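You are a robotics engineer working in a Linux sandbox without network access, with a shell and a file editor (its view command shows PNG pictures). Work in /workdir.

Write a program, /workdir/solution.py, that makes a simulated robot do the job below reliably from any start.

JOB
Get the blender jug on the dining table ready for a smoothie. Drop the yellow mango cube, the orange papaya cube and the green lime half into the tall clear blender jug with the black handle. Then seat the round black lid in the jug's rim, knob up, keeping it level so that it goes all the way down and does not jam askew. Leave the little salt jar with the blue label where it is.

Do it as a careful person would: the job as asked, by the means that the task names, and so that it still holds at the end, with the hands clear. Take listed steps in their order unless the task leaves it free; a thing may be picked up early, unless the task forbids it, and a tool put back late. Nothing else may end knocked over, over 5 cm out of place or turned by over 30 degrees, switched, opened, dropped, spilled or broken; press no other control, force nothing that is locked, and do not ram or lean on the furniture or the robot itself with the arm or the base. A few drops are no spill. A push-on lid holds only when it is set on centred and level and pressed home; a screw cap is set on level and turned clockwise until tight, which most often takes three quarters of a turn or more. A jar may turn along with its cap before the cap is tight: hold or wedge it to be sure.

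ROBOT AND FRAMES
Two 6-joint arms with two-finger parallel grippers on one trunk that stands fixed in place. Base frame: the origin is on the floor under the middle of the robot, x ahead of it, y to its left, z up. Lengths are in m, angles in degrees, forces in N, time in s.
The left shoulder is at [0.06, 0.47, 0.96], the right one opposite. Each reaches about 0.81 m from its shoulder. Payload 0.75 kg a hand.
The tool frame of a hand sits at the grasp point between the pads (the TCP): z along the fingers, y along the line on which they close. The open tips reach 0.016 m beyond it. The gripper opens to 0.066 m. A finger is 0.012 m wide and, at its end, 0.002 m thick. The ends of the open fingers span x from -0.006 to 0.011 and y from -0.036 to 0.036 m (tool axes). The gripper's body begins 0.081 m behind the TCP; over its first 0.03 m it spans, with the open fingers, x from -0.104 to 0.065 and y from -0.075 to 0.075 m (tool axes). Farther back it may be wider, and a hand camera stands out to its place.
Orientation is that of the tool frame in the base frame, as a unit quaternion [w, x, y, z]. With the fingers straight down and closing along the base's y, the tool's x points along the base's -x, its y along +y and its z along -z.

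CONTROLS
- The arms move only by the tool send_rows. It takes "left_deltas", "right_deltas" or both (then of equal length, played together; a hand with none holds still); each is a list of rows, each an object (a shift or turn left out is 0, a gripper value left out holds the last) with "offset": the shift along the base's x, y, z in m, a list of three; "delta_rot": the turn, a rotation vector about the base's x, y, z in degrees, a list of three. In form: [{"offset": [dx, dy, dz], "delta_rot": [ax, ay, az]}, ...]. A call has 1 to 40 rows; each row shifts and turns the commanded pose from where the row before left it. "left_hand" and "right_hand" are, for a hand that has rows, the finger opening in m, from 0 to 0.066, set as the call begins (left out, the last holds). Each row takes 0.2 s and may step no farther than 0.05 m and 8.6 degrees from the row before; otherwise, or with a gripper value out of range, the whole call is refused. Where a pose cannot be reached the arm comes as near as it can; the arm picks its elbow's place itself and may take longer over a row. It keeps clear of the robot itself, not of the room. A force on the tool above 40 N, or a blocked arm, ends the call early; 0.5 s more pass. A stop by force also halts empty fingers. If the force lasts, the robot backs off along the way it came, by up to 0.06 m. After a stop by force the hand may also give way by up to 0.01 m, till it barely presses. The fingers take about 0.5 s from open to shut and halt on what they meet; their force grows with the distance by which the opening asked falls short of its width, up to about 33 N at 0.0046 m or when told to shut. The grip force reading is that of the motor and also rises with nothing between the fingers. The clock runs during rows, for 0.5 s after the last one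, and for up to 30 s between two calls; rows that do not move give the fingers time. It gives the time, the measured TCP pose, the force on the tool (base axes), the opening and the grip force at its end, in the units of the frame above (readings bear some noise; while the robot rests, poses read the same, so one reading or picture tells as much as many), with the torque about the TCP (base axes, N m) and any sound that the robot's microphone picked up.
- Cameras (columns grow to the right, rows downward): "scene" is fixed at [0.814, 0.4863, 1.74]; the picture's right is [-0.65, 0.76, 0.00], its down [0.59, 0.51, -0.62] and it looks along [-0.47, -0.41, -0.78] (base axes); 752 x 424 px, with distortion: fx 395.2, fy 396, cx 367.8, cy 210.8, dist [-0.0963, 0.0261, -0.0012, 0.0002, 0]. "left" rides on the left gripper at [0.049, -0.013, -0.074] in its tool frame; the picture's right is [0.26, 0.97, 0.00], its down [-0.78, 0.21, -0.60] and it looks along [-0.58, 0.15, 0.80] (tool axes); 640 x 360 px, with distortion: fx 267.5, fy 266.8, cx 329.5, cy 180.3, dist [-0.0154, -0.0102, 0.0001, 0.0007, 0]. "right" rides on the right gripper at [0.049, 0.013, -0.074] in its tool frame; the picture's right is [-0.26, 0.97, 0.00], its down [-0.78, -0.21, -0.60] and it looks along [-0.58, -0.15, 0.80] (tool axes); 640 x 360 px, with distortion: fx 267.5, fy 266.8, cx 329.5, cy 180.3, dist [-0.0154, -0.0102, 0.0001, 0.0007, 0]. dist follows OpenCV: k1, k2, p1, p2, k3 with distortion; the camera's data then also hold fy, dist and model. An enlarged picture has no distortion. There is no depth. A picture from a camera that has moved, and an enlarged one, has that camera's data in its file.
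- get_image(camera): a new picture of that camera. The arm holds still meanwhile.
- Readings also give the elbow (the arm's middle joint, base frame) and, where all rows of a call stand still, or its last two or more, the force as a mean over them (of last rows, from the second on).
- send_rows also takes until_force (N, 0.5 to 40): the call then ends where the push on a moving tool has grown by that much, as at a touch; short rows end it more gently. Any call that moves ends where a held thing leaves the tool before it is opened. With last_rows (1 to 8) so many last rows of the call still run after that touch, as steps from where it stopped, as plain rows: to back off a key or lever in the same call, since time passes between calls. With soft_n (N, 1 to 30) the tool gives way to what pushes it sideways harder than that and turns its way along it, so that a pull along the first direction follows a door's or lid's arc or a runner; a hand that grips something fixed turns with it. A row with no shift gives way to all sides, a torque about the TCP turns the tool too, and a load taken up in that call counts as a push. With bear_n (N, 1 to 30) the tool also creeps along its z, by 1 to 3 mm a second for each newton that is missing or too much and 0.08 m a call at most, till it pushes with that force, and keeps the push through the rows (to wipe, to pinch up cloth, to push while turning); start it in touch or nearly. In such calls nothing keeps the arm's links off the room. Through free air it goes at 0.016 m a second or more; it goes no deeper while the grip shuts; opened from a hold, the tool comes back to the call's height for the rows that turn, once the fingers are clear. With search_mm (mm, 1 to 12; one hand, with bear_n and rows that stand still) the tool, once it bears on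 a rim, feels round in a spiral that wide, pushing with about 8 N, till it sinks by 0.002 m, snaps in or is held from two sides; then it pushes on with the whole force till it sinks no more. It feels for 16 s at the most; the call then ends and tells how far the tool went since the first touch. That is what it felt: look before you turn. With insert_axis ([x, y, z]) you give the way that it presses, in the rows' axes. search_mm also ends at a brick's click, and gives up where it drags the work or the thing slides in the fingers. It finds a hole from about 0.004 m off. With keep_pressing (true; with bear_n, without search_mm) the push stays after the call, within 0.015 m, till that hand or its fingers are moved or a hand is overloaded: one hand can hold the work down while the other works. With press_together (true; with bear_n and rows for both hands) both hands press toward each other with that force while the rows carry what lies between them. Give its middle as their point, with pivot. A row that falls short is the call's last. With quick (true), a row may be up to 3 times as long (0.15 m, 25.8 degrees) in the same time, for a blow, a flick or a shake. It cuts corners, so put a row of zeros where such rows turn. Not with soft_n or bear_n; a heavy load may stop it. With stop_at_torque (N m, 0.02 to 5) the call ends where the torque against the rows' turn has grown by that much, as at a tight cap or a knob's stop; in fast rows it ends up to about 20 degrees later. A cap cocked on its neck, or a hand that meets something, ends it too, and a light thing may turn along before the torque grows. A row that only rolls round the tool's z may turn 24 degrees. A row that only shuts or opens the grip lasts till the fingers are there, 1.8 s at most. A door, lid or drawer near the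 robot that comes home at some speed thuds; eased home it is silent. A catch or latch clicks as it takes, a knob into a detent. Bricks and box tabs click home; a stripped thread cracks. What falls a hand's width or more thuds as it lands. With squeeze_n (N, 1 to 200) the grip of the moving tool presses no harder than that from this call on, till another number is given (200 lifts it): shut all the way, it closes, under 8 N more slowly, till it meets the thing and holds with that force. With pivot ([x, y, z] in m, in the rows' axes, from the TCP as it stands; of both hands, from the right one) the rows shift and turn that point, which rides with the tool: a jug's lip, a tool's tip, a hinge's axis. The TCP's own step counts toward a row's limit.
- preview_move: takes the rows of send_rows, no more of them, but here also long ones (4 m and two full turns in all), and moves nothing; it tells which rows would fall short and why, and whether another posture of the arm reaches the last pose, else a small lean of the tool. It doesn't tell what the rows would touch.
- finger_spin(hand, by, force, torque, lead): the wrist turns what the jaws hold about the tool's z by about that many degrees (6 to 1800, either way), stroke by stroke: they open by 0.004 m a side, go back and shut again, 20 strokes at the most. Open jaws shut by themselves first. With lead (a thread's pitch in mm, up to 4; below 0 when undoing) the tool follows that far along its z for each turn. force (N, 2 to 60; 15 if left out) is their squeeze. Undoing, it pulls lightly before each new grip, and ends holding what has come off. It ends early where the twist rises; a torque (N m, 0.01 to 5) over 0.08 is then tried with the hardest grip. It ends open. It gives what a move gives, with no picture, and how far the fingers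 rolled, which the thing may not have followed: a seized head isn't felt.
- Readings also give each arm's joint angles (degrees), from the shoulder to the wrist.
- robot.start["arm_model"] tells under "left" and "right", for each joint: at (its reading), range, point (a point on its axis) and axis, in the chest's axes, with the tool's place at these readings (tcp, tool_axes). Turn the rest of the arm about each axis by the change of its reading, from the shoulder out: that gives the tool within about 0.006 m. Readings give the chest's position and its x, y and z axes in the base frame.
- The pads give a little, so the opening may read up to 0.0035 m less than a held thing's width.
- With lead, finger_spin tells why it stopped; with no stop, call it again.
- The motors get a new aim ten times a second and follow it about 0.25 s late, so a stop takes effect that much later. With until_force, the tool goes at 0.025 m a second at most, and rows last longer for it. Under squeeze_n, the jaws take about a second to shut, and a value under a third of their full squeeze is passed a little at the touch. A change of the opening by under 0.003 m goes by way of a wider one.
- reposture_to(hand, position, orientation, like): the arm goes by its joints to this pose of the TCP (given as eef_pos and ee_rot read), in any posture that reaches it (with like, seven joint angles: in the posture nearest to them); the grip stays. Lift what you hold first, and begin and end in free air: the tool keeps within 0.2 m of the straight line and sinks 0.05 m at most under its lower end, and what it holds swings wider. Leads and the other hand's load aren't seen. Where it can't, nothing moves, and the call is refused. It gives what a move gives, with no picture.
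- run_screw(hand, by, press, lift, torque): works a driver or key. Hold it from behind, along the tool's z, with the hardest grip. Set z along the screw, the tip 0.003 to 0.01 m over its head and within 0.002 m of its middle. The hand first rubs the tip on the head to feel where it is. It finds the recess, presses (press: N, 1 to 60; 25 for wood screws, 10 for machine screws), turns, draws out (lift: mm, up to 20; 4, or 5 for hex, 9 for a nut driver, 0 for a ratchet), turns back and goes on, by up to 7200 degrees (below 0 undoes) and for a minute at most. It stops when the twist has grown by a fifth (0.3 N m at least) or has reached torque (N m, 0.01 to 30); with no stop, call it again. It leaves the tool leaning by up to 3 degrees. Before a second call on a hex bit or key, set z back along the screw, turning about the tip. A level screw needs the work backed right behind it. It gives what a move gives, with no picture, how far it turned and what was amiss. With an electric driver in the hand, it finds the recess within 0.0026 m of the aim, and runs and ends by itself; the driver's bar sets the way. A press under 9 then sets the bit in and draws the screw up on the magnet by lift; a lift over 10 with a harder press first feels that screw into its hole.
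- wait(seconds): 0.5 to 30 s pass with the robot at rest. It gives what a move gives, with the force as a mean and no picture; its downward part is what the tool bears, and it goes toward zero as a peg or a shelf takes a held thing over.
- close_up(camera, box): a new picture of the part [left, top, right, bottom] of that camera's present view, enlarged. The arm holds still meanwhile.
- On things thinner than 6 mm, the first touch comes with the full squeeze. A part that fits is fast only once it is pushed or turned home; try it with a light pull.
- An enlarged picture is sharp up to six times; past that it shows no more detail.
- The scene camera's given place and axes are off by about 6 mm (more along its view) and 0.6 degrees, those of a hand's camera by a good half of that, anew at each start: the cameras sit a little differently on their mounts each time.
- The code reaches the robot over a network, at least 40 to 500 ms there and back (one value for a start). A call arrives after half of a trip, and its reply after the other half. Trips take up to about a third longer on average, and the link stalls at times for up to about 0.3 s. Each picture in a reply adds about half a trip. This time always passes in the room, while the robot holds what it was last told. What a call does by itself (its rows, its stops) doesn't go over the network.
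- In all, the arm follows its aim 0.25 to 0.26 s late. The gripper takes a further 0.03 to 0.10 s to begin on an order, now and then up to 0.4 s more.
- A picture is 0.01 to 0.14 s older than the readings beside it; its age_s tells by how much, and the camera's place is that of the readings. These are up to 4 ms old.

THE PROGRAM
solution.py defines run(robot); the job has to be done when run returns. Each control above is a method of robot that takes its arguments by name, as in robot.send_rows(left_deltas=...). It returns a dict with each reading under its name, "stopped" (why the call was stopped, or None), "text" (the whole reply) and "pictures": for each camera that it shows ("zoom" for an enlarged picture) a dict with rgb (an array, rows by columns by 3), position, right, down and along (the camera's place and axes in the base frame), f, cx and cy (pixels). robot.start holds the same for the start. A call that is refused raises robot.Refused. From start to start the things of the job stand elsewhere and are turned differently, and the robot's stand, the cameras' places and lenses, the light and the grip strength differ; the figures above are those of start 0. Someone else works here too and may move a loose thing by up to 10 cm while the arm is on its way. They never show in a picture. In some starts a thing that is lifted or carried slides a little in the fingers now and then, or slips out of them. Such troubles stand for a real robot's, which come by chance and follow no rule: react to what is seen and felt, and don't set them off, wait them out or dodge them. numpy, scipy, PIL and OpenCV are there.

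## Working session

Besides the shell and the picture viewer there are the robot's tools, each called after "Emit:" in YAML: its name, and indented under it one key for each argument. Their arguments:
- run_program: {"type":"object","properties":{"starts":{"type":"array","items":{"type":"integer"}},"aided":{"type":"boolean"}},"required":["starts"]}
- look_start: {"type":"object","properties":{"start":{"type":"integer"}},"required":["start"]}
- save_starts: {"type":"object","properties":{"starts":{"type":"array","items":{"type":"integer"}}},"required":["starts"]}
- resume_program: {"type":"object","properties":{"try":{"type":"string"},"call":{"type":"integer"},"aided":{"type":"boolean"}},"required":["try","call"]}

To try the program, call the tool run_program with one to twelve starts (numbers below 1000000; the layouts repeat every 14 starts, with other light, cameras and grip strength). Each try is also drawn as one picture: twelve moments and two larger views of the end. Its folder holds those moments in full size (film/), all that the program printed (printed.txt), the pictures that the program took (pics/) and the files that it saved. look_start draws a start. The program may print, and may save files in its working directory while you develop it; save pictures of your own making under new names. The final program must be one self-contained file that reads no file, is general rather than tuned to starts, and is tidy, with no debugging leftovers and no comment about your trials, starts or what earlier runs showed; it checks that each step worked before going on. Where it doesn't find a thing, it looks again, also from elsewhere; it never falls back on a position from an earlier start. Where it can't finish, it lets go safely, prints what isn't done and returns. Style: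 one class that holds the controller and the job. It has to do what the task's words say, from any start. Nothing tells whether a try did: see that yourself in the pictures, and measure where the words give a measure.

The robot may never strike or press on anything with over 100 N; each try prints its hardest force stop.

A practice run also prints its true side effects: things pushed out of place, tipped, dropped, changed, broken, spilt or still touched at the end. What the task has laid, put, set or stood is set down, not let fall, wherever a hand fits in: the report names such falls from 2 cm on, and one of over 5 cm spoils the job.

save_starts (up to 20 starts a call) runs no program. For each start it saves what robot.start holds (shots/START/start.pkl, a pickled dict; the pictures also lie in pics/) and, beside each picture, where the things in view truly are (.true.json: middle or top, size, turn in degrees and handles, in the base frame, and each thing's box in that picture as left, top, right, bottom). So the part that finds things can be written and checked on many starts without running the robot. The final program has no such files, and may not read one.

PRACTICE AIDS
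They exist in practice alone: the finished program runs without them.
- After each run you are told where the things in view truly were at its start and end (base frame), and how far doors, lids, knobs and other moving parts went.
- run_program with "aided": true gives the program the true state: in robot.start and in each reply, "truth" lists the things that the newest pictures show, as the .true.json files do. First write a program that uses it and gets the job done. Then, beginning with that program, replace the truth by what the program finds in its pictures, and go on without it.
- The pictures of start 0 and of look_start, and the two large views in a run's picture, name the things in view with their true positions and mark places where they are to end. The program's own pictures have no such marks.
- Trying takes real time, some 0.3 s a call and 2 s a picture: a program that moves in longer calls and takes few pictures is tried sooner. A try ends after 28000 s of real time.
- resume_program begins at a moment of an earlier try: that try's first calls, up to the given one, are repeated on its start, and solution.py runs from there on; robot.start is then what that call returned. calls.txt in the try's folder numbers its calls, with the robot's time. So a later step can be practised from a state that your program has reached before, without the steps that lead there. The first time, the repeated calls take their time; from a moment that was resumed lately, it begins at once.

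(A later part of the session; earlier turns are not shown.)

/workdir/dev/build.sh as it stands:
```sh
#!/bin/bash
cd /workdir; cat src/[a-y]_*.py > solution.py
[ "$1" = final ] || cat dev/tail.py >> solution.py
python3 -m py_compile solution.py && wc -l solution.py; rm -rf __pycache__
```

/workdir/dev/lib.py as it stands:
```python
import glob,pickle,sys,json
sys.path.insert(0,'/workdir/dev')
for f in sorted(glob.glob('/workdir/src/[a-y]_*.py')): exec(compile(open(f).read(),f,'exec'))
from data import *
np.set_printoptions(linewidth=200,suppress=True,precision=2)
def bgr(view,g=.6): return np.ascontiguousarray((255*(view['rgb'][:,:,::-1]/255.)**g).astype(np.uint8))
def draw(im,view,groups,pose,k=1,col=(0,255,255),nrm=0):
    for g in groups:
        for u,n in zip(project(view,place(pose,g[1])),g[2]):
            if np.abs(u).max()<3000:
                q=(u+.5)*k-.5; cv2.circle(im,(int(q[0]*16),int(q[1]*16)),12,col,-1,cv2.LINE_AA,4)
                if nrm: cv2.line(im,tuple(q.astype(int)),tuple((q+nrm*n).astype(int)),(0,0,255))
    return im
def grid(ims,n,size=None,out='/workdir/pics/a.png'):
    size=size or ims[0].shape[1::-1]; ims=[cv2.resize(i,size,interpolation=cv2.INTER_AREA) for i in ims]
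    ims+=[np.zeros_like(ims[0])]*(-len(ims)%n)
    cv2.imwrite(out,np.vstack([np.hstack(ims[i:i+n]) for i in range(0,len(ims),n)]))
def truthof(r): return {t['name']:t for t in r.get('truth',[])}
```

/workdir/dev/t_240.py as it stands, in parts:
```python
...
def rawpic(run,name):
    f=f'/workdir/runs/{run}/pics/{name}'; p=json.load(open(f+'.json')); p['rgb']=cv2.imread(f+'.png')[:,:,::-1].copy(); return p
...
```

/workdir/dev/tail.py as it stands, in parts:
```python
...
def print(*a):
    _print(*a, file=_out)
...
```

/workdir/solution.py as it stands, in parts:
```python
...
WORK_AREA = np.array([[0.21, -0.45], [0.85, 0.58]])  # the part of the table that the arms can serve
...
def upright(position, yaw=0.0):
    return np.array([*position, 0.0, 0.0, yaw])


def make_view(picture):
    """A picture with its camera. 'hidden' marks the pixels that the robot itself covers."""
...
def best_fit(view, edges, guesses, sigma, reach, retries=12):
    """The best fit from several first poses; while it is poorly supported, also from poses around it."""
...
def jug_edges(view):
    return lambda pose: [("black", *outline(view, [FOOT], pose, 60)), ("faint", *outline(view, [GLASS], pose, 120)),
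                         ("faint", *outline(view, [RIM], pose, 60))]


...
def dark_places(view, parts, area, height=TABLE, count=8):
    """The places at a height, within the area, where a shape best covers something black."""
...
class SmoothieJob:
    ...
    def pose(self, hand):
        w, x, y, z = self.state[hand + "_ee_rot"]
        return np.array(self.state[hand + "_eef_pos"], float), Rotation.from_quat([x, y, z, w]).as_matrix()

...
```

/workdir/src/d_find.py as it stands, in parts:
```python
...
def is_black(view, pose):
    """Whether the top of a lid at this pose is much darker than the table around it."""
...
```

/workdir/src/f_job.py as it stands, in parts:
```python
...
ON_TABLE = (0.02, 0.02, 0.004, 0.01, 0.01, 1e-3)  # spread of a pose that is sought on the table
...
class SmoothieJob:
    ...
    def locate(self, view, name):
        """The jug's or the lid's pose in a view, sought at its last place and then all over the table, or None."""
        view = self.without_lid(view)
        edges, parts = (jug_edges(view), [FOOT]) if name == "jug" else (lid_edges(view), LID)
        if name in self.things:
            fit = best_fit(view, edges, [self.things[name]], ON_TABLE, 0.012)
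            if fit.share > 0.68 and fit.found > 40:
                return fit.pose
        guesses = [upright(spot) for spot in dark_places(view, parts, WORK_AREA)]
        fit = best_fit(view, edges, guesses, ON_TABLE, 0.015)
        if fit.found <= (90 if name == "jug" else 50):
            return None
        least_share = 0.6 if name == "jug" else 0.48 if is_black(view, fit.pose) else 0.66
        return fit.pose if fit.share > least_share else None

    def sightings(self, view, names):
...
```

```bash
cd /workdir && python3 - <<'EOF'
p='/workdir/src/f_job.py'; s=open(p).read()
a='''        guesses = [upright(spot) for spot in dark_places(view, parts, WORK_AREA)]
        fit = best_fit(view, edges, guesses, ON_TABLE, 0.015)
        if fit.found <= (90 if name == "jug" else 50):
            return None
        least_share = 0.6 if name == "jug" else 0.48 if is_black(view, fit.pose) else 0.66
        return fit.pose if fit.share > least_share else None
'''
b='''        spots = dark_places(view, parts, WORK_AREA)
        if name == "lid" and "jug" in self.things:  # the jug's foot can pass for the lid
            spots = [spot for spot in spots if np.linalg.norm(spot[:2] - self.things["jug"][:2]) > 0.08]
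        fit = best_fit(view, edges, [upright(spot) for spot in spots], ON_TABLE, 0.015)
        if name == "jug":
            return fit.pose if fit.found > 90 and fit.share > 0.6 else None
        return fit.pose if fit.found > 50 and fit.share > (0.48 if is_black(view, fit.pose) else 0.66) else None
'''
assert s.count(a)==1; open(p,'w').write(s.replace(a,b))
EOF
awk 'length>120' src/*.py | wc -l; dev/build.sh && sed -n '/^def is_black/,/^def upturned/p' solution.py
```

```text
0
1605 solution.py
def is_black(view, pose):
    """Whether the top of a lid at this pose is much darker than the table around it."""
    greys = []
    for points in (lathe((0.015, 0.038), (0.04, 0.026), (0.06, 0.024)), lathe((0.1, 0.0), (0.115, 0.0))):
        pixels = project(view, place(pose, points))
        greys.append(sample(view["log"], pixels[None])[0].mean(-1)[visible(view, pixels)])
    return min(map(len, greys)) > 20 and np.median(greys[1]) - np.median(greys[0]) > 0.75


def lid_pose(view, last, spread):
    """The lid's pose near its last one, or None. With a wide spread, a poor fit has the surroundings searched too."""
    edges, sigma = lid_edges(view, with_knob=True), (*spread, 0.06, 0.06, 1e-3)
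    fit = best_fit(view, edges, [last], sigma, 0.012, retries=120)
    if fit.share < 0.78 and spread[0] > 0.01:
        again = best_fit(view, edges, [fit.pose], sigma, 0.02, retries=80)
        spots = dark_places(view, LID, [last[:2] - 0.12, last[:2] + 0.12], last[2])
        elsewhere = best_fit(view, edges, [np.r_[spot, last[3:]] for spot in spots], sigma, 0.012, retries=60)
        for other, least_share in ((again, fit.share + 0.04), (elsewhere, 0.7)):
            if other.share > least_share and other.score > fit.score:
                fit = other
    return fit.pose if fit.share > 0.55 and fit.score > 25 else None


def upturned_lid_pose(view, last, margin):
```

Emit:
run_program:
  starts: [240,217,254,255,256,257,258,259,260,265]

```text
start 240: the program ran to its end; ended at 287 s after 131 calls; force stops 0; side effects: none; picture: runs/044_start240/film.png
truly, at the start (base frame, m): mango chunk middle [0.402, 0.282, 0.831], turned 124.0 degrees; blender jug middle [0.469, 0.075, 0.923], turned 159.0 degrees; papaya chunk middle [0.498, 0.241, 0.831], turned -53.0 degrees; lime half middle [0.376, 0.42, 0.833], turned 57.0 degrees; blender lid middle [0.43, -0.185, 0.839], turned 106.0 degrees
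truly, at the end (base frame, m): mango chunk middle [0.527, 0.064, 0.858], turned -91.0 degrees; blender jug middle [0.469, 0.075, 0.923], turned 159.0 degrees; papaya chunk middle [0.464, 0.046, 0.861], turned -147.0 degrees; lime half middle [0.487, 0.087, 0.863], turned 35.0 degrees; blender lid middle [0.492, 0.064, 1.032], turned 117.0 degrees
[ 77 t174.5] look_closely r lid NOT SEEN 0.58 80
The lid is seated.
pictures 58 calls 131 time 286.8

start 217: the program ran to its end; ended at 256 s after 112 calls; force stops 0; side effects: none; picture: runs/044_start217/film.png
truly, at the start (base frame, m): mango chunk middle [0.387, 0.042, 0.831], turned -136.0 degrees; blender jug middle [0.595, -0.005, 0.923], turned 98.0 degrees; papaya chunk middle [0.606, 0.314, 0.831], turned -27.0 degrees; lime half middle [0.295, 0.272, 0.833], turned -129.0 degrees; blender lid middle [0.406, -0.207, 0.839], turned 79.0 degrees
truly, at the end (base frame, m): mango chunk middle [0.58, -0.061, 0.86], turned -118.0 degrees; blender jug middle [0.595, -0.005, 0.923], turned 98.0 degrees; papaya chunk middle [0.57, -0.019, 0.859], turned -78.0 degrees; lime half middle [0.598, 0.004, 0.866], turned -165.0 degrees; blender lid middle [0.597, -0.031, 1.032], turned 80.0 degrees
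The lid is seated.
pictures 49 calls 112 time 255.7

start 254: the program ran to its end; ended at 208 s after 105 calls; force stops 0; side effects: none; picture: runs/044_start254/film.png
truly, at the start (base frame, m): mango chunk middle [0.402, 0.282, 0.831], turned 124.0 degrees; blender jug middle [0.469, 0.075, 0.923], turned 159.0 degrees; papaya chunk middle [0.498, 0.241, 0.831], turned -53.0 degrees; lime half middle [0.376, 0.42, 0.833], turned 57.0 degrees; blender lid middle [0.43, -0.185, 0.839], turned 106.0 degrees
truly, at the end (base frame, m): mango chunk middle [0.51, 0.043, 0.859], turned -102.0 degrees; blender jug middle [0.469, 0.075, 0.923], turned 159.0 degrees; papaya chunk middle [0.464, 0.082, 0.86], turned 143.0 degrees; lime half middle [0.516, 0.093, 0.867], turned -119.0 degrees; blender lid middle [0.493, 0.065, 1.032], turned 117.0 degrees
The lid is seated.
pictures 49 calls 105 time 207.6

start 255: the program ran to its end; ended at 195 s after 106 calls; force stops 0; side effects: none; picture: runs/044_start255/film.png
truly, at the start (base frame, m): mango chunk middle [0.452, 0.163, 0.831], turned 110.0 degrees; blender jug middle [0.528, -0.008, 0.923], turned 129.0 degrees; papaya chunk middle [0.557, 0.324, 0.831], turned 177.0 degrees; lime half middle [0.37, 0.401, 0.833], turned -126.0 degrees; blender lid middle [0.488, -0.231, 0.839], turned -95.0 degrees
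truly, at the end (base frame, m): mango chunk middle [0.572, -0.046, 0.857], turned 59.0 degrees; blender jug middle [0.528, -0.008, 0.923], turned 129.0 degrees; papaya chunk middle [0.574, -0.006, 0.86], turned 24.0 degrees; lime half middle [0.53, -0.051, 0.87], turned -136.0 degrees; blender lid middle [0.543, -0.028, 1.032], turned -81.0 degrees
The lid is seated.
pictures 49 calls 106 time 195.3

start 256: the program ran to its end; ended at 260 s after 126 calls; force stops 0; side effects: none; picture: runs/044_start256/film.png
truly, at the start (base frame, m): mango chunk middle [0.367, 0.245, 0.831], turned -83.0 degrees; blender jug middle [0.459, 0.043, 0.923], turned 94.0 degrees; papaya chunk middle [0.618, 0.351, 0.831], turned 164.0 degrees; lime half middle [0.349, 0.414, 0.833], turned -69.0 degrees; blender lid middle [0.421, -0.262, 0.839], turned -4.0 degrees
truly, at the end (base frame, m): mango chunk middle [0.46, 0.051, 0.857], turned 2.0 degrees; blender jug middle [0.46, 0.043, 0.923], turned 94.0 degrees; papaya chunk middle [0.471, -0.013, 0.858], turned 109.0 degrees; lime half middle [0.448, 0.017, 0.874], turned -149.0 degrees; blender lid middle [0.461, 0.02, 1.032], turned 14.0 degrees
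The lid is seated.
pictures 54 calls 126 time 260.1

start 257: the program ran to its end; ended at 253 s after 125 calls; force stops 0; side effects: none; picture: runs/044_start257/film.png
truly, at the start (base frame, m): mango chunk middle [0.423, 0.385, 0.831], turned 76.0 degrees; blender jug middle [0.48, 0.12, 0.923], turned -157.0 degrees; papaya chunk middle [0.477, 0.292, 0.831], turned -82.0 degrees; lime half middle [0.319, 0.434, 0.833], turned -112.0 degrees; blender lid middle [0.366, -0.21, 0.839], turned 15.0 degrees
truly, at the end (base frame, m): mango chunk middle [0.529, 0.106, 0.858], turned 48.0 degrees; blender jug middle [0.48, 0.12, 0.923], turned -157.0 degrees; papaya chunk middle [0.484, 0.11, 0.861], turned -33.0 degrees; lime half middle [0.487, 0.106, 0.887], turned 178.0 degrees; blender lid middle [0.503, 0.128, 1.032], turned 43.0 degrees
The lid is seated.
pictures 54 calls 125 time 252.9

start 258: the program ran to its end; ended at 214 s after 130 calls; force stops 0; side effects: none; picture: runs/044_start258/film.png
truly, at the start (base frame, m): mango chunk middle [0.31, 0.143, 0.831], turned -41.0 degrees; blender jug middle [0.52, -0.019, 0.923], turned -177.0 degrees; papaya chunk middle [0.412, 0.126, 0.831], turned 134.0 degrees; lime half middle [0.3, 0.236, 0.833], turned -86.0 degrees; blender lid middle [0.505, -0.218, 0.839], turned 40.0 degrees
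truly, at the end (base frame, m): mango chunk middle [0.511, -0.016, 0.858], turned -94.0 degrees; blender jug middle [0.52, -0.019, 0.923], turned -177.0 degrees; papaya chunk middle [0.538, -0.05, 0.86], turned -102.0 degrees; lime half middle [0.58, -0.026, 0.871], turned -112.0 degrees; blender lid middle [0.545, -0.018, 1.032], turned 51.0 degrees
The lid is seated.
pictures 54 calls 130 time 213.9

start 259: the program ran to its end; ended at 250 s after 125 calls; force stops 0; side effects: none; picture: runs/044_start259/film.png
truly, at the start (base frame, m): mango chunk middle [0.387, 0.042, 0.831], turned -136.0 degrees; blender jug middle [0.595, -0.005, 0.923], turned 98.0 degrees; papaya chunk middle [0.606, 0.314, 0.831], turned -27.0 degrees; lime half middle [0.295, 0.272, 0.833], turned -129.0 degrees; blender lid middle [0.406, -0.207, 0.839], turned 79.0 degrees
truly, at the end (base frame, m): mango chunk middle [0.575, -0.05, 0.859], turned -159.0 degrees; blender jug middle [0.595, -0.005, 0.923], turned 98.0 degrees; papaya chunk middle [0.575, -0.006, 0.858], turned -138.0 degrees; lime half middle [0.61, -0.001, 0.869], turned 180.0 degrees; blender lid middle [0.597, -0.03, 1.032], turned 83.0 degrees
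The lid is seated.
pictures 50 calls 125 time 250.3

start 260: the program ran to its end; ended at 207 s after 117 calls; force stops 0; side effects: none; picture: runs/044_start260/film.png
truly, at the start (base frame, m): mango chunk middle [0.336, 0.22, 0.831], turned 102.0 degrees; blender jug middle [0.483, 0.059, 0.923], turned 1.0 degrees; papaya chunk middle [0.539, 0.313, 0.831], turned 140.0 degrees; lime half middle [0.318, 0.39, 0.833], turned -172.0 degrees; blender lid middle [0.452, -0.208, 0.839], turned -102.0 degrees
truly, at the end (base frame, m): mango chunk middle [0.454, 0.024, 0.858], turned -9.0 degrees; blender jug middle [0.483, 0.059, 0.923], turned 1.0 degrees; papaya chunk middle [0.46, 0.094, 0.859], turned 175.0 degrees; lime half middle [0.484, 0.057, 0.867], turned 125.0 degrees; blender lid middle [0.456, 0.058, 1.032], turned -83.0 degrees
The lid is seated.
pictures 53 calls 117 time 206.5

start 265: the program ran to its end; ended at 278 s after 151 calls; force stops 0; side effects: none; picture: runs/044_start265/film.png
truly, at the start (base frame, m): mango chunk middle [0.37, 0.374, 0.831], turned -138.0 degrees; blender jug middle [0.616, 0.07, 0.923], turned -39.0 degrees; papaya chunk middle [0.636, 0.36, 0.831], turned -100.0 degrees; lime half middle [0.295, 0.409, 0.833], turned -143.0 degrees; blender lid middle [0.382, -0.204, 0.839], turned -30.0 degrees
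truly, at the end (base frame, m): mango chunk middle [0.632, 0.085, 0.859], turned -93.0 degrees; blender jug middle [0.616, 0.07, 0.923], turned -39.0 degrees; papaya chunk middle [0.608, 0.056, 0.858], turned 111.0 degrees; lime half middle [0.585, 0.098, 0.864], turned -170.0 degrees; blender lid middle [0.595, 0.087, 1.032], turned -4.0 degrees
The lid is seated.
pictures 57 calls 151 time 278.2
```

```bash
cd /workdir && for d in runs/044_*; do echo $d lost:$(grep -c "LOST {'lid'}" $d/trace.txt) $(grep -o "grip [a-z]* -> [A-Za-z]*" $d/trace.txt | awk '{print $2":"substr($4,1,1)}'); done; dev/build.sh final && cp solution.py dev/final_045.py && awk 'length>120' solution.py | wc -l; grep -c "open(\|pickle\|truth\|development" solution.py
```

```text
runs/044_start217 lost:0 mango:T papaya:T lime:T lid:T
runs/044_start240 lost:0 mango:T papaya:T lime:T lid:T
runs/044_start254 lost:0 mango:T papaya:T lime:T lid:T
runs/044_start255 lost:0 mango:T papaya:T lime:T lid:T
runs/044_start256 lost:0 mango:T papaya:T lime:T lid:T
runs/044_start257 lost:0 mango:T papaya:T lime:T lid:T
runs/044_start258 lost:0 mango:T papaya:T lime:T lid:T
runs/044_start259 lost:0 mango:T papaya:T lime:T lid:T
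runs/044_start260 lost:0 mango:T papaya:T lime:T lid:T
runs/044_start265 lost:0 mango:T papaya:T lime:T lid:T
1508 solution.py
0
0
```

Emit:
run_program:
  starts: [270,271,272,273,274,275,276,277,278,279,280,281]

```text
start 270: the program ran to its end; ended at 250 s after 129 calls; force stops 0; side effects: none; picture: runs/045_start270/film.png
truly, at the start (base frame, m): mango chunk middle [0.367, 0.245, 0.831], turned -83.0 degrees; blender jug middle [0.459, 0.043, 0.923], turned 94.0 degrees; papaya chunk middle [0.618, 0.351, 0.831], turned 164.0 degrees; lime half middle [0.349, 0.414, 0.833], turned -69.0 degrees; blender lid middle [0.421, -0.262, 0.839], turned -4.0 degrees
truly, at the end (base frame, m): mango chunk middle [0.427, 0.013, 0.861], turned 17.0 degrees; blender jug middle [0.459, 0.043, 0.923], turned 93.0 degrees; papaya chunk middle [0.496, 0.018, 0.86], turned -12.0 degrees; lime half middle [0.469, 0.045, 0.862], turned -47.0 degrees; blender lid middle [0.462, 0.017, 1.032], turned 14.0 degrees
The lid is seated.

start 271: the program ran to its end; ended at 262 s after 162 calls; force stops 0; side effects: none; picture: runs/045_start271/film.png
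truly, at the start (base frame, m): mango chunk middle [0.423, 0.385, 0.831], turned 76.0 degrees; blender jug middle [0.48, 0.12, 0.923], turned -157.0 degrees; papaya chunk middle [0.477, 0.292, 0.831], turned -82.0 degrees; lime half middle [0.319, 0.434, 0.833], turned -112.0 degrees; blender lid middle [0.366, -0.21, 0.839], turned 15.0 degrees
truly, at the end (base frame, m): mango chunk middle [0.472, 0.128, 0.857], turned -174.0 degrees; blender jug middle [0.48, 0.12, 0.923], turned -157.0 degrees; papaya chunk middle [0.537, 0.143, 0.86], turned 20.0 degrees; lime half middle [0.507, 0.129, 0.874], turned -155.0 degrees; blender lid middle [0.504, 0.128, 1.032], turned 39.0 degrees
The lid is seated.

start 272: the program ran to its end; ended at 247 s after 130 calls; force stops 0; side effects: none; picture: runs/045_start272/film.png
truly, at the start (base frame, m): mango chunk middle [0.31, 0.143, 0.831], turned -41.0 degrees; blender jug middle [0.52, -0.019, 0.923], turned -177.0 degrees; papaya chunk middle [0.412, 0.126, 0.831], turned 134.0 degrees; lime half middle [0.3, 0.236, 0.833], turned -86.0 degrees; blender lid middle [0.505, -0.218, 0.839], turned 40.0 degrees
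truly, at the end (base frame, m): mango chunk middle [0.563, 0.008, 0.86], turned -169.0 degrees; blender jug middle [0.52, -0.019, 0.923], turned -177.0 degrees; papaya chunk middle [0.564, -0.048, 0.858], turned -147.0 degrees; lime half middle [0.525, -0.041, 0.871], turned -109.0 degrees; blender lid middle [0.545, -0.016, 1.032], turned 54.0 degrees
The lid is seated.

start 273: the program ran to its end; ended at 232 s after 126 calls; force stops 0; side effects: none; picture: runs/045_start273/film.png
truly, at the start (base frame, m): mango chunk middle [0.387, 0.042, 0.831], turned -136.0 degrees; blender jug middle [0.595, -0.005, 0.923], turned 98.0 degrees; papaya chunk middle [0.606, 0.314, 0.831], turned -27.0 degrees; lime half middle [0.295, 0.272, 0.833], turned -129.0 degrees; blender lid middle [0.406, -0.207, 0.839], turned 79.0 degrees
truly, at the end (base frame, m): mango chunk middle [0.617, -0.057, 0.861], turned 122.0 degrees; blender jug middle [0.595, -0.005, 0.923], turned 98.0 degrees; papaya chunk middle [0.63, -0.026, 0.858], turned -172.0 degrees; lime half middle [0.571, -0.04, 0.863], turned 17.0 degrees; blender lid middle [0.596, -0.028, 1.032], turned 80.0 degrees
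The lid is seated.

start 274: the program ran to its end; ended at 196 s after 106 calls; force stops 0; side effects: none; picture: runs/045_start274/film.png
truly, at the start (base frame, m): mango chunk middle [0.336, 0.22, 0.831], turned 102.0 degrees; blender jug middle [0.483, 0.059, 0.923], turned 1.0 degrees; papaya chunk middle [0.539, 0.313, 0.831], turned 140.0 degrees; lime half middle [0.318, 0.39, 0.833], turned -172.0 degrees; blender lid middle [0.452, -0.208, 0.839], turned -102.0 degrees
truly, at the end (base frame, m): mango chunk middle [0.445, 0.09, 0.858], turned 21.0 degrees; blender jug middle [0.483, 0.059, 0.923], turned 1.0 degrees; papaya chunk middle [0.448, 0.026, 0.86], turned -108.0 degrees; lime half middle [0.493, 0.048, 0.869], turned 79.0 degrees; blender lid middle [0.457, 0.059, 1.032], turned -83.0 degrees
The lid is seated.

start 275: the program ran to its end; ended at 226 s after 128 calls; force stops 0; side effects: none; picture: runs/045_start275/film.png
truly, at the start (base frame, m): mango chunk middle [0.355, 0.192, 0.831], turned -60.0 degrees; blender jug middle [0.438, 0.029, 0.923], turned 101.0 degrees; papaya chunk middle [0.597, 0.153, 0.831], turned -128.0 degrees; lime half middle [0.4, 0.362, 0.833], turned 145.0 degrees; blender lid middle [0.452, -0.251, 0.839], turned 136.0 degrees
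truly, at the end (base frame, m): mango chunk middle [0.418, 0.029, 0.859], turned -137.0 degrees; blender jug middle [0.438, 0.029, 0.923], turned 101.0 degrees; papaya chunk middle [0.478, -0.004, 0.859], turned 170.0 degrees; lime half middle [0.431, -0.014, 0.863], turned 135.0 degrees; blender lid middle [0.442, 0.005, 1.032], turned 159.0 degrees
The lid is seated.

start 276: the program ran to its end; ended at 202 s after 116 calls; force stops 0; side effects: none; picture: runs/045_start276/film.png
truly, at the start (base frame, m): mango chunk middle [0.403, 0.243, 0.831], turned -27.0 degrees; blender jug middle [0.566, 0.046, 0.923], turned -5.0 degrees; papaya chunk middle [0.49, 0.255, 0.831], turned -48.0 degrees; lime half middle [0.318, 0.364, 0.833], turned -7.0 degrees; blender lid middle [0.359, -0.081, 0.839], turned 101.0 degrees
truly, at the end (base frame, m): mango chunk middle [0.572, 0.038, 0.859], turned -22.0 degrees; blender jug middle [0.566, 0.046, 0.923], turned -5.0 degrees; papaya chunk middle [0.505, 0.042, 0.86], turned 20.0 degrees; lime half middle [0.537, 0.012, 0.871], turned -16.0 degrees; blender lid middle [0.539, 0.05, 1.032], turned 123.0 degrees
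The lid is seated.

start 277: the program ran to its end; ended at 237 s after 139 calls; force stops 0; side effects: none; picture: runs/045_start277/film.png
truly, at the start (base frame, m): mango chunk middle [0.375, 0.174, 0.831], turned 102.0 degrees; blender jug middle [0.469, -0.005, 0.923], turned -55.0 degrees; papaya chunk middle [0.514, 0.169, 0.831], turned -136.0 degrees; lime half middle [0.363, 0.365, 0.833], turned -21.0 degrees; blender lid middle [0.469, -0.246, 0.839], turned -97.0 degrees
truly, at the end (base frame, m): mango chunk middle [0.474, 0.045, 0.86], turned -119.0 degrees; blender jug middle [0.469, -0.005, 0.923], turned -55.0 degrees; papaya chunk middle [0.467, -0.018, 0.858], turned 17.0 degrees; lime half middle [0.435, 0.018, 0.863], turned -68.0 degrees; blender lid middle [0.453, 0.014, 1.032], turned -74.0 degrees
The lid is seated.

start 278: the program ran to its end; ended at 189 s after 114 calls; force stops 0; side effects: none; picture: runs/045_start278/film.png
truly, at the start (base frame, m): mango chunk middle [0.411, 0.274, 0.831], turned -39.0 degrees; blender jug middle [0.432, 0.076, 0.923], turned -178.0 degrees; papaya chunk middle [0.56, 0.244, 0.831], turned -168.0 degrees; lime half middle [0.41, 0.397, 0.833], turned -14.0 degrees; blender lid middle [0.412, -0.133, 0.839], turned 121.0 degrees
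truly, at the end (base frame, m): mango chunk middle [0.471, 0.046, 0.86], turned 118.0 degrees; blender jug middle [0.432, 0.076, 0.923], turned -178.0 degrees; papaya chunk middle [0.488, 0.073, 0.858], turned 59.0 degrees; lime half middle [0.439, 0.079, 0.863], turned -35.0 degrees; blender lid middle [0.456, 0.077, 1.032], turned 125.0 degrees
The lid is seated.

start 279: the program ran to its end; ended at 306 s after 168 calls; force stops 0; side effects: none; picture: runs/045_start279/film.png
truly, at the start (base frame, m): mango chunk middle [0.37, 0.374, 0.831], turned -138.0 degrees; blender jug middle [0.616, 0.07, 0.923], turned -39.0 degrees; papaya chunk middle [0.636, 0.36, 0.831], turned -100.0 degrees; lime half middle [0.295, 0.409, 0.833], turned -143.0 degrees; blender lid middle [0.382, -0.204, 0.839], turned -30.0 degrees
truly, at the end (base frame, m): mango chunk middle [0.609, 0.103, 0.859], turned 63.0 degrees; blender jug middle [0.597, 0.102, 0.923], turned -40.0 degrees; papaya chunk middle [0.551, 0.097, 0.858], turned -54.0 degrees; lime half middle [0.57, 0.139, 0.863], turned 179.0 degrees; blender lid middle [0.579, 0.118, 1.032], turned 0.0 degrees
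The lid is seated.

start 280: the program ran to its end; ended at 219 s after 115 calls; force stops 0; side effects: none; picture: runs/045_start280/film.png
truly, at the start (base frame, m): mango chunk middle [0.358, 0.138, 0.831], turned 4.0 degrees; blender jug middle [0.504, 0.065, 0.923], turned 151.0 degrees; papaya chunk middle [0.594, 0.301, 0.831], turned 77.0 degrees; lime half middle [0.313, 0.333, 0.833], turned 150.0 degrees; blender lid middle [0.39, -0.173, 0.839], turned -135.0 degrees
truly, at the end (base frame, m): mango chunk middle [0.528, 0.089, 0.86], turned -96.0 degrees; blender jug middle [0.504, 0.065, 0.923], turned 151.0 degrees; papaya chunk middle [0.491, 0.063, 0.86], turned 157.0 degrees; lime half middle [0.54, 0.04, 0.863], turned 124.0 degrees; blender lid middle [0.524, 0.052, 1.032], turned -115.0 degrees
The lid is seated.

start 281: the program ran to its end; ended at 208 s after 112 calls; force stops 0; side effects: none; picture: runs/045_start281/film.png
truly, at the start (base frame, m): mango chunk middle [0.431, 0.205, 0.831], turned 87.0 degrees; blender jug middle [0.434, 0.058, 0.923], turned -176.0 degrees; papaya chunk middle [0.509, 0.204, 0.831], turned -169.0 degrees; lime half middle [0.389, 0.386, 0.833], turned -8.0 degrees; blender lid middle [0.428, -0.214, 0.839], turned -120.0 degrees
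truly, at the end (base frame, m): mango chunk middle [0.49, 0.042, 0.86], turned 161.0 degrees; blender jug middle [0.434, 0.059, 0.923], turned -177.0 degrees; papaya chunk middle [0.489, 0.077, 0.859], turned 119.0 degrees; lime half middle [0.443, 0.075, 0.863], turned -8.0 degrees; blender lid middle [0.457, 0.062, 1.032], turned -106.0 degrees
The lid is seated.
```

```bash
cd /workdir && cmp solution.py dev/final_045.py && echo "final build in place"; for d in runs/045_*; do echo "$d waits: $(grep wait $d/calls.txt | awk '{printf "%s@%ss ", $1,$2}') rep: $(grep -c reposture $d/calls.txt)  $(ls $d/pics/*.png | grep -v 000_ | sed 's/.*_//; s/.png//' | cut -c1 | tr -d '\n')"; done; cd dev && python3 - <<'EOF'
from t_240 import *
import os
last=upright((.597,.087,.82))
for f in sorted(glob.glob('/workdir/runs/045_start279/pics/*_scene.png')):
    n=os.path.basename(f)[:-4]; v=make_view(rawpic('045_start279',n)); e=jug_edges(v)
    fit=best_fit(v,e,[upright((.597,.087,.82)),upright((.578,.118,.82)),upright((.588,.102,.82))],(.02,.02,.008,.01,.01,1e-3),.012)
    print(n,np.round(fit.pose[:2]*1e3),'%.2f'%fit.share,end=' | ')
EOF
```

```text
final build in place
runs/045_start270 waits: 102@208.2s  rep: 0  zsssslsllllsssssllllssssslllllssszssrrrslzzzzzzzzzzzz
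runs/045_start271 waits: 134@226.3s  rep: 0  zsssslllsssssllllllllllllllssllllssssslllllssssslsllllsrzzzzzzzzzzzz
runs/045_start272 waits: 99@203.5s  rep: 0  zssssllllssssslllllsssssllslllllsssssrrrrslzzzzzzzzzzzzzz
runs/045_start273 waits: 100@191.7s  rep: 0  zssssllllsssssllllssssslllsssssrrrslzzzzzzzzzzzz
runs/045_start274 waits: 78@158.4s  rep: 0  zsssslllssssslllssssslllsssssrrrslzzzzzzzzzzzz
runs/045_start275 waits: 99@190.4s  rep: 0  zssssllllssssslllllssssslllsssssrrrslzzzzzzzzzzzz
runs/045_start276 waits: 88@164.2s  rep: 0  zssssllllssssslllssssslllsssssslllsrzzzzzzzzzzzzzz
runs/045_start277 waits: 105@194.0s  rep: 0  zssssllllsssssllllsssssllllsssssrrrrslzzzzzzzzzzzzzz
runs/045_start278 waits: 84@150.6s  rep: 0  zssssllllssssslllssssslllsssssrsrrrslzzzzzzzzzzzzzz
runs/045_start279 waits: 139@267.5s  rep: 0  zssssllllssszsslsllllllssssslslllllssssslslllllllsrzzzzzzzzzzzz
runs/045_start280 waits: 87@181.2s  rep: 0  zsssslllsssssllllssssslllssssslllsrzzzzzzzzzzzz
runs/045_start281 waits: 86@168.4s  rep: 0  zssssllllsssssllllsssssllllsssssrrrslzzzzzzzzzzzz
000_scene [594.  77.] 0.87 | 002_scene [594.  77.] 0.87 | 003_scene [594.  77.] 0.87 | 004_scene [594.  77.] 0.87 | 006_scene [594.  77.] 0.87 | 027_scene [594.  77.] 0.80 | 029_scene [594.  77.] 0.79 | 034_scene [575. 109.] 0.88 | 036_scene [575. 109.] 0.85 | 040_scene [575. 109.] 0.87 | 043_scene [575. 109.] 0.87 | 074_scene [575. 108.] 0.80 | 076_scene [575. 109.] 0.80 | 081_scene [575. 109.] 0.84 | 082_scene [576. 109.] 0.86 | 084_scene [575. 109.] 0.86 | 087_scene [575. 109.] 0.84 | 107_scene [575. 109.] 0.76 | 109_scene [575. 109.] 0.79 | 114_scene [575. 109.] 0.84 | 115_scene [575. 109.] 0.84 | 119_scene [575. 109.] 0.84 | 122_scene [575. 109.] 0.84 | 161_scene [575. 109.] 0.84 | 
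```

Emit:
run_program:
  starts: [282,283]

```text
start 282: the program ran to its end; ended at 191 s after 123 calls; force stops 0; side effects: none; picture: runs/046_start282/film.png
truly, at the start (base frame, m): mango chunk middle [0.402, 0.282, 0.831], turned 124.0 degrees; blender jug middle [0.469, 0.075, 0.923], turned 159.0 degrees; papaya chunk middle [0.498, 0.241, 0.831], turned -53.0 degrees; lime half middle [0.376, 0.42, 0.833], turned 57.0 degrees; blender lid middle [0.43, -0.185, 0.839], turned 106.0 degrees
truly, at the end (base frame, m): mango chunk middle [0.494, 0.033, 0.858], turned -178.0 degrees; blender jug middle [0.469, 0.075, 0.923], turned 159.0 degrees; papaya chunk middle [0.518, 0.092, 0.859], turned -133.0 degrees; lime half middle [0.473, 0.077, 0.863], turned -2.0 degrees; blender lid middle [0.492, 0.067, 1.032], turned 120.0 degrees
The lid is seated.

start 283: the program ran to its end; ended at 212 s after 121 calls; force stops 0; side effects: none; picture: runs/046_start283/film.png
truly, at the start (base frame, m): mango chunk middle [0.452, 0.163, 0.831], turned 110.0 degrees; blender jug middle [0.528, -0.008, 0.923], turned 129.0 degrees; papaya chunk middle [0.557, 0.324, 0.831], turned 177.0 degrees; lime half middle [0.37, 0.401, 0.833], turned -126.0 degrees; blender lid middle [0.488, -0.231, 0.839], turned -95.0 degrees
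truly, at the end (base frame, m): mango chunk middle [0.533, -0.06, 0.859], turned -18.0 degrees; blender jug middle [0.528, -0.008, 0.923], turned 129.0 degrees; papaya chunk middle [0.509, -0.021, 0.859], turned -99.0 degrees; lime half middle [0.579, -0.038, 0.871], turned -131.0 degrees; blender lid middle [0.543, -0.027, 1.032], turned -85.0 degrees
The lid is seated.
```

```bash
cd /workdir && cmp solution.py dev/final_045.py && sed -n 20,36p runs/045_start279/calls.txt | tr '\n' ';'; echo; ls runs/045_start279/film runs/045_start279/pics | grep png | head -34 | tr '\n' ' '; python3 - <<'EOF'
import cv2,glob,numpy as np,os
def sheet(fs,out,n,size,crop=None):
    ims=[]
    for f in fs:
        im=cv2.imread(f); im=(255*(im/255.)**.7).astype(np.uint8)
        if crop: im=im[crop[1]:crop[3],crop[0]:crop[2]]
        im=cv2.resize(im,size,interpolation=cv2.INTER_CUBIC if crop else cv2.INTER_AREA); cv2.putText(im,os.path.basename(f)[:3],(5,size[1]-8),0,.7,(0,255,255),2); ims.append(im)
    ims+=[np.zeros_like(ims[0])]*(-len(ims)%n)
    cv2.imwrite(out,np.vstack([np.hstack(ims[i:i+n]) for i in range(0,len(ims),n)]))
sheet([f'runs/045_start279/pics/{n}_scene.png' for n in ('027','029','034')],'pics/a.png',3,(600,600),(200,24,600,424))
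fs=sorted(glob.glob('runs/045_start271/pics/*_left.png'))[4:22]; print([os.path.basename(f)[:3] for f in fs])
sheet(fs,'pics/b.png',6,(320,180))
EOF
```

```text
20 31.3 s send_rows;21 32.9 s send_rows;22 34.0 s send_rows;23 34.1 s get_image;24 36.2 s send_rows;25 36.3 s get_image;26 37.9 s send_rows;27 39.7 s send_rows;28 44.9 s send_rows;29 45.1 s get_image;30 45.7 s close_up;31 46.0 s get_image;32 52.6 s send_rows;33 54.0 s send_rows;34 54.1 s get_image;35 54.6 s get_image;36 57.5 s send_rows;
00_0s.png 01_6s.png 02_36s.png 03_53s.png 04_71s.png 05_104s.png 06_116s.png 07_148s.png 08_164s.png 09_191s.png 10_276s.png 11_306s.png 000_left.png 000_right.png 000_scene.png 001_zoom.png 002_scene.png 003_scene.png 004_scene.png 006_scene.png 007_left.png 014_left.png 016_left.png 019_left.png 027_scene.png 029_scene.png 034_scene.png 035_zoom.png 036_scene.png 040_scene.png 041_left.png 043_scene.png 044_left.png 048_left.png ['034', '036', '038', '042', '046', '051', '054', '056', '060', '062', '065', '067', '071', '073', '082', '086', '089', '091']
```

View /workdir/pics/a.png

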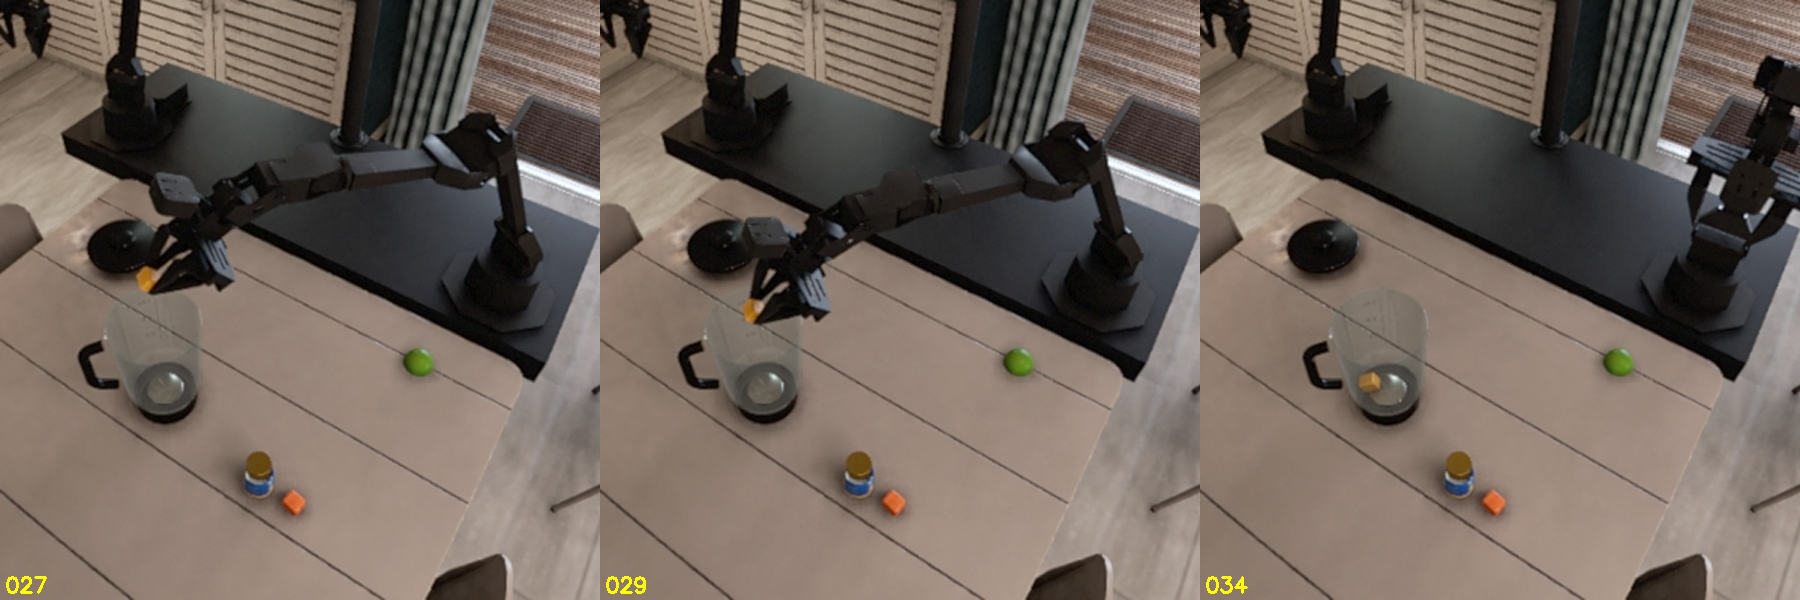

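View /workdir/pics/b.png

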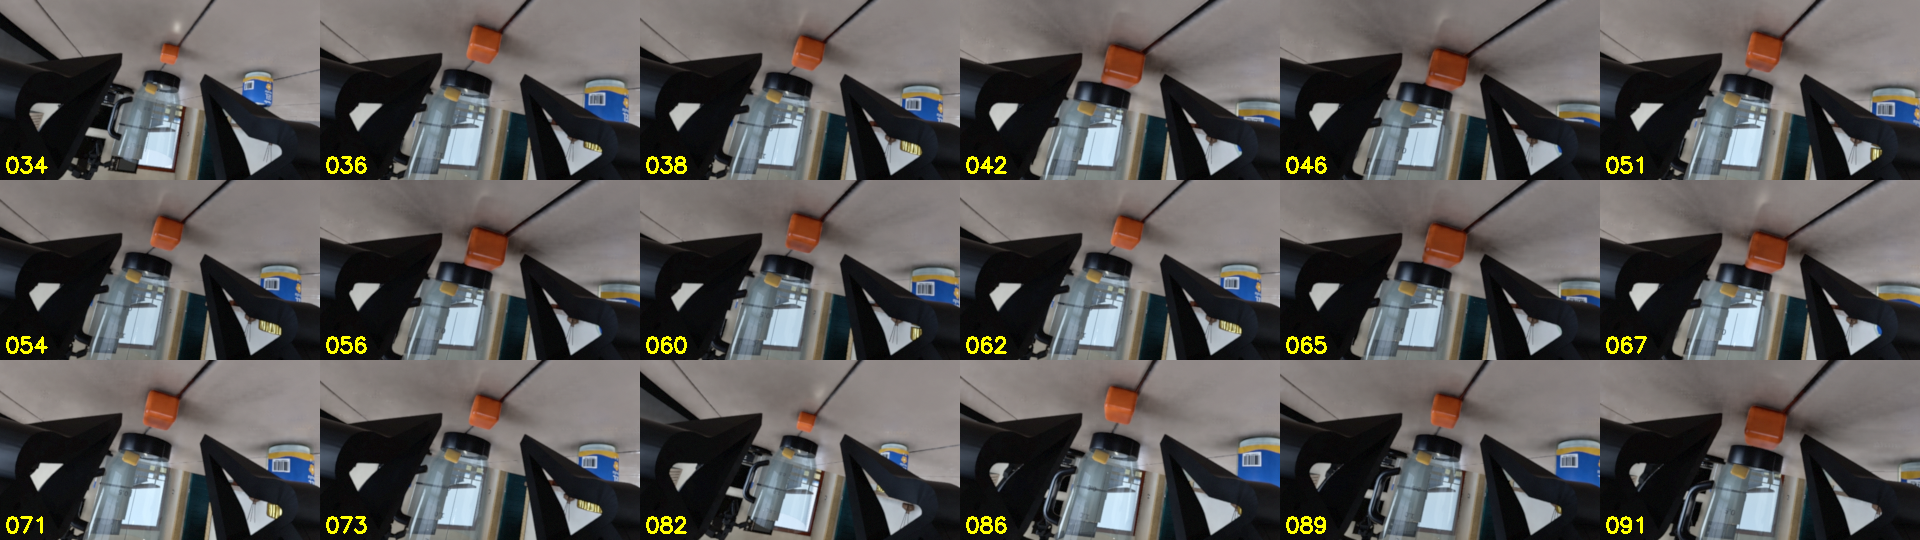

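```bash
cd /workdir && cmp solution.py dev/final_045.py && echo same && wc -l solution.py && python3 -m py_compile solution.py && echo compiles && grep -nE "open\(|pickle|truth|imwrite|\.save\(|np\.load|json" solution.py; grep -nE "^class |^def " solution.py; grep -niE "trial|start [0-9]|earlier run|debug|TODO" solution.py; sed -n 1,40p solution.py
```

```text
same
1508 solution.py
compiles
29:def lathe(*profile, steps=72):
35:def rounded_box(size, radius):
72:def unit(v):
76:def turn(rotation_vector):
80:def place(pose, points):
85:def upright(position, yaw=0.0):
89:def make_view(picture):
101:def depth(view, points):
105:def project(view, points):
117:def sight_line(view, pixel):
122:def on_level(view, pixel, height):
128:def pixel_size(view, point):
132:def sample(image, pixels):
138:def visible(view, pixels, border=2):
145:def paint(view, mask, points, grow=0):
156:def outline(view, parts, pose, count):
182:def edge_strength(view, kind, pixels, normals, reach):
202:def fit_edges(view, edges, pose, prior, sigma, reach):
238:def best_fit(view, edges, guesses, sigma, reach, retries=12):
252:def lid_edges(view, parts=LID, with_knob=False):
259:def jug_edges(view):
264:def fruit_edges(view, name, shape):
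268:def finger_outline(side, opening):
272:def finger_edges(view, opening):
287:def in_work_area(points):
291:def relative_colours(view):
306:def true_area(view, pixel_count, point):
311:def is_salt_cap(view, relative, pixel, pixel_count, brightness):
325:def colour_patches(view, least_saturation=0.5):
352:def held_fruit(view, name, near):
366:def standing(point, yaw=0.0):
371:def is_black(view, pose):
380:def lid_pose(view, last, spread):
394:def upturned_lid_pose(view, last, margin):
401:def fruit_pose(view, name, middle, last, spread):
420:def is_in_jug(view, point, jug):
427:def dark_places(view, parts, area, height=TABLE, count=8):
450:def handle_directions(view, pose):
486:def tool_axes(azimuth, tilt):
491:def bearing(hand, point):
495:def level_direction(azimuth):
499:def arm_frames(hand, joints):
509:def tool_pose(hand, joints):
513:def joint_angles(hand, position, axes, twist):
526:def reaching(hand, position, axes):
539:def reaching_upright(hand, position, least_tilt=0.0, easy_tilt=70 * DEG):
551:def strain(joints):
556:def straightness(joints):
561:def arm_balls(hand, joints, load):
572:def travel(change):
577:def rows_between(hand, start, end):
602:class SmoothieJob:
1507:def run(robot):
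"""Drops mango, papaya and lime into the blender jug and seats its lid.

The scene camera finds the things. Every grasp is then steered by the hand's
own camera, and the lid is steered into the rim by the other hand's camera and
the scene camera, each of which measures the lid against the jug in one picture.
What slips is sought and picked up again; a lid that lands on its knob is turned over.
Lengths are in metres and angles in radians.
"""
import collections
import contextlib
import heapq
import itertools

import cv2
import numpy as np
from scipy.spatial.transform import Rotation

DEG = np.pi / 180
UP = np.array([0.0, 0.0, 1.0])
HANDS = ("left", "right")
OTHER = {"left": "right", "right": "left"}
FRUITS = ("mango", "papaya", "lime")
HUES = {"mango": (27, 62), "papaya": (4, 27), "lime": (70, 135)}  # degrees, with the table taken as grey
LEAST_BRIGHTNESS = {"mango": 0.75, "papaya": 0.75, "lime": 0.5, "salt": 0.3}  # as a share of the table's


# ---------------------------------------------------------------- shapes

def lathe(*profile, steps=72):
    """Points of a round part, from (radius, height) pairs."""
    a = np.arange(steps) * 2 * np.pi / steps
    return np.vstack([np.c_[r * np.cos(a), r * np.sin(a), np.full(steps, z)] for r, z in profile])


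def rounded_box(size, radius):
    """Points of a box with round edges that stands on the origin."""
    ball = np.array([d for d in itertools.product((-1, 0, 1), repeat=3) if any(d)], float)
    ball *= radius / np.linalg.norm(ball, axis=1)[:, None]
    corners = np.array(list(itertools.product((-1, 1), repeat=3))) * (np.array(size) / 2 - radius)
    return (corners[:, None] + ball).reshape(-1, 3) + UP * size[2] / 2
```

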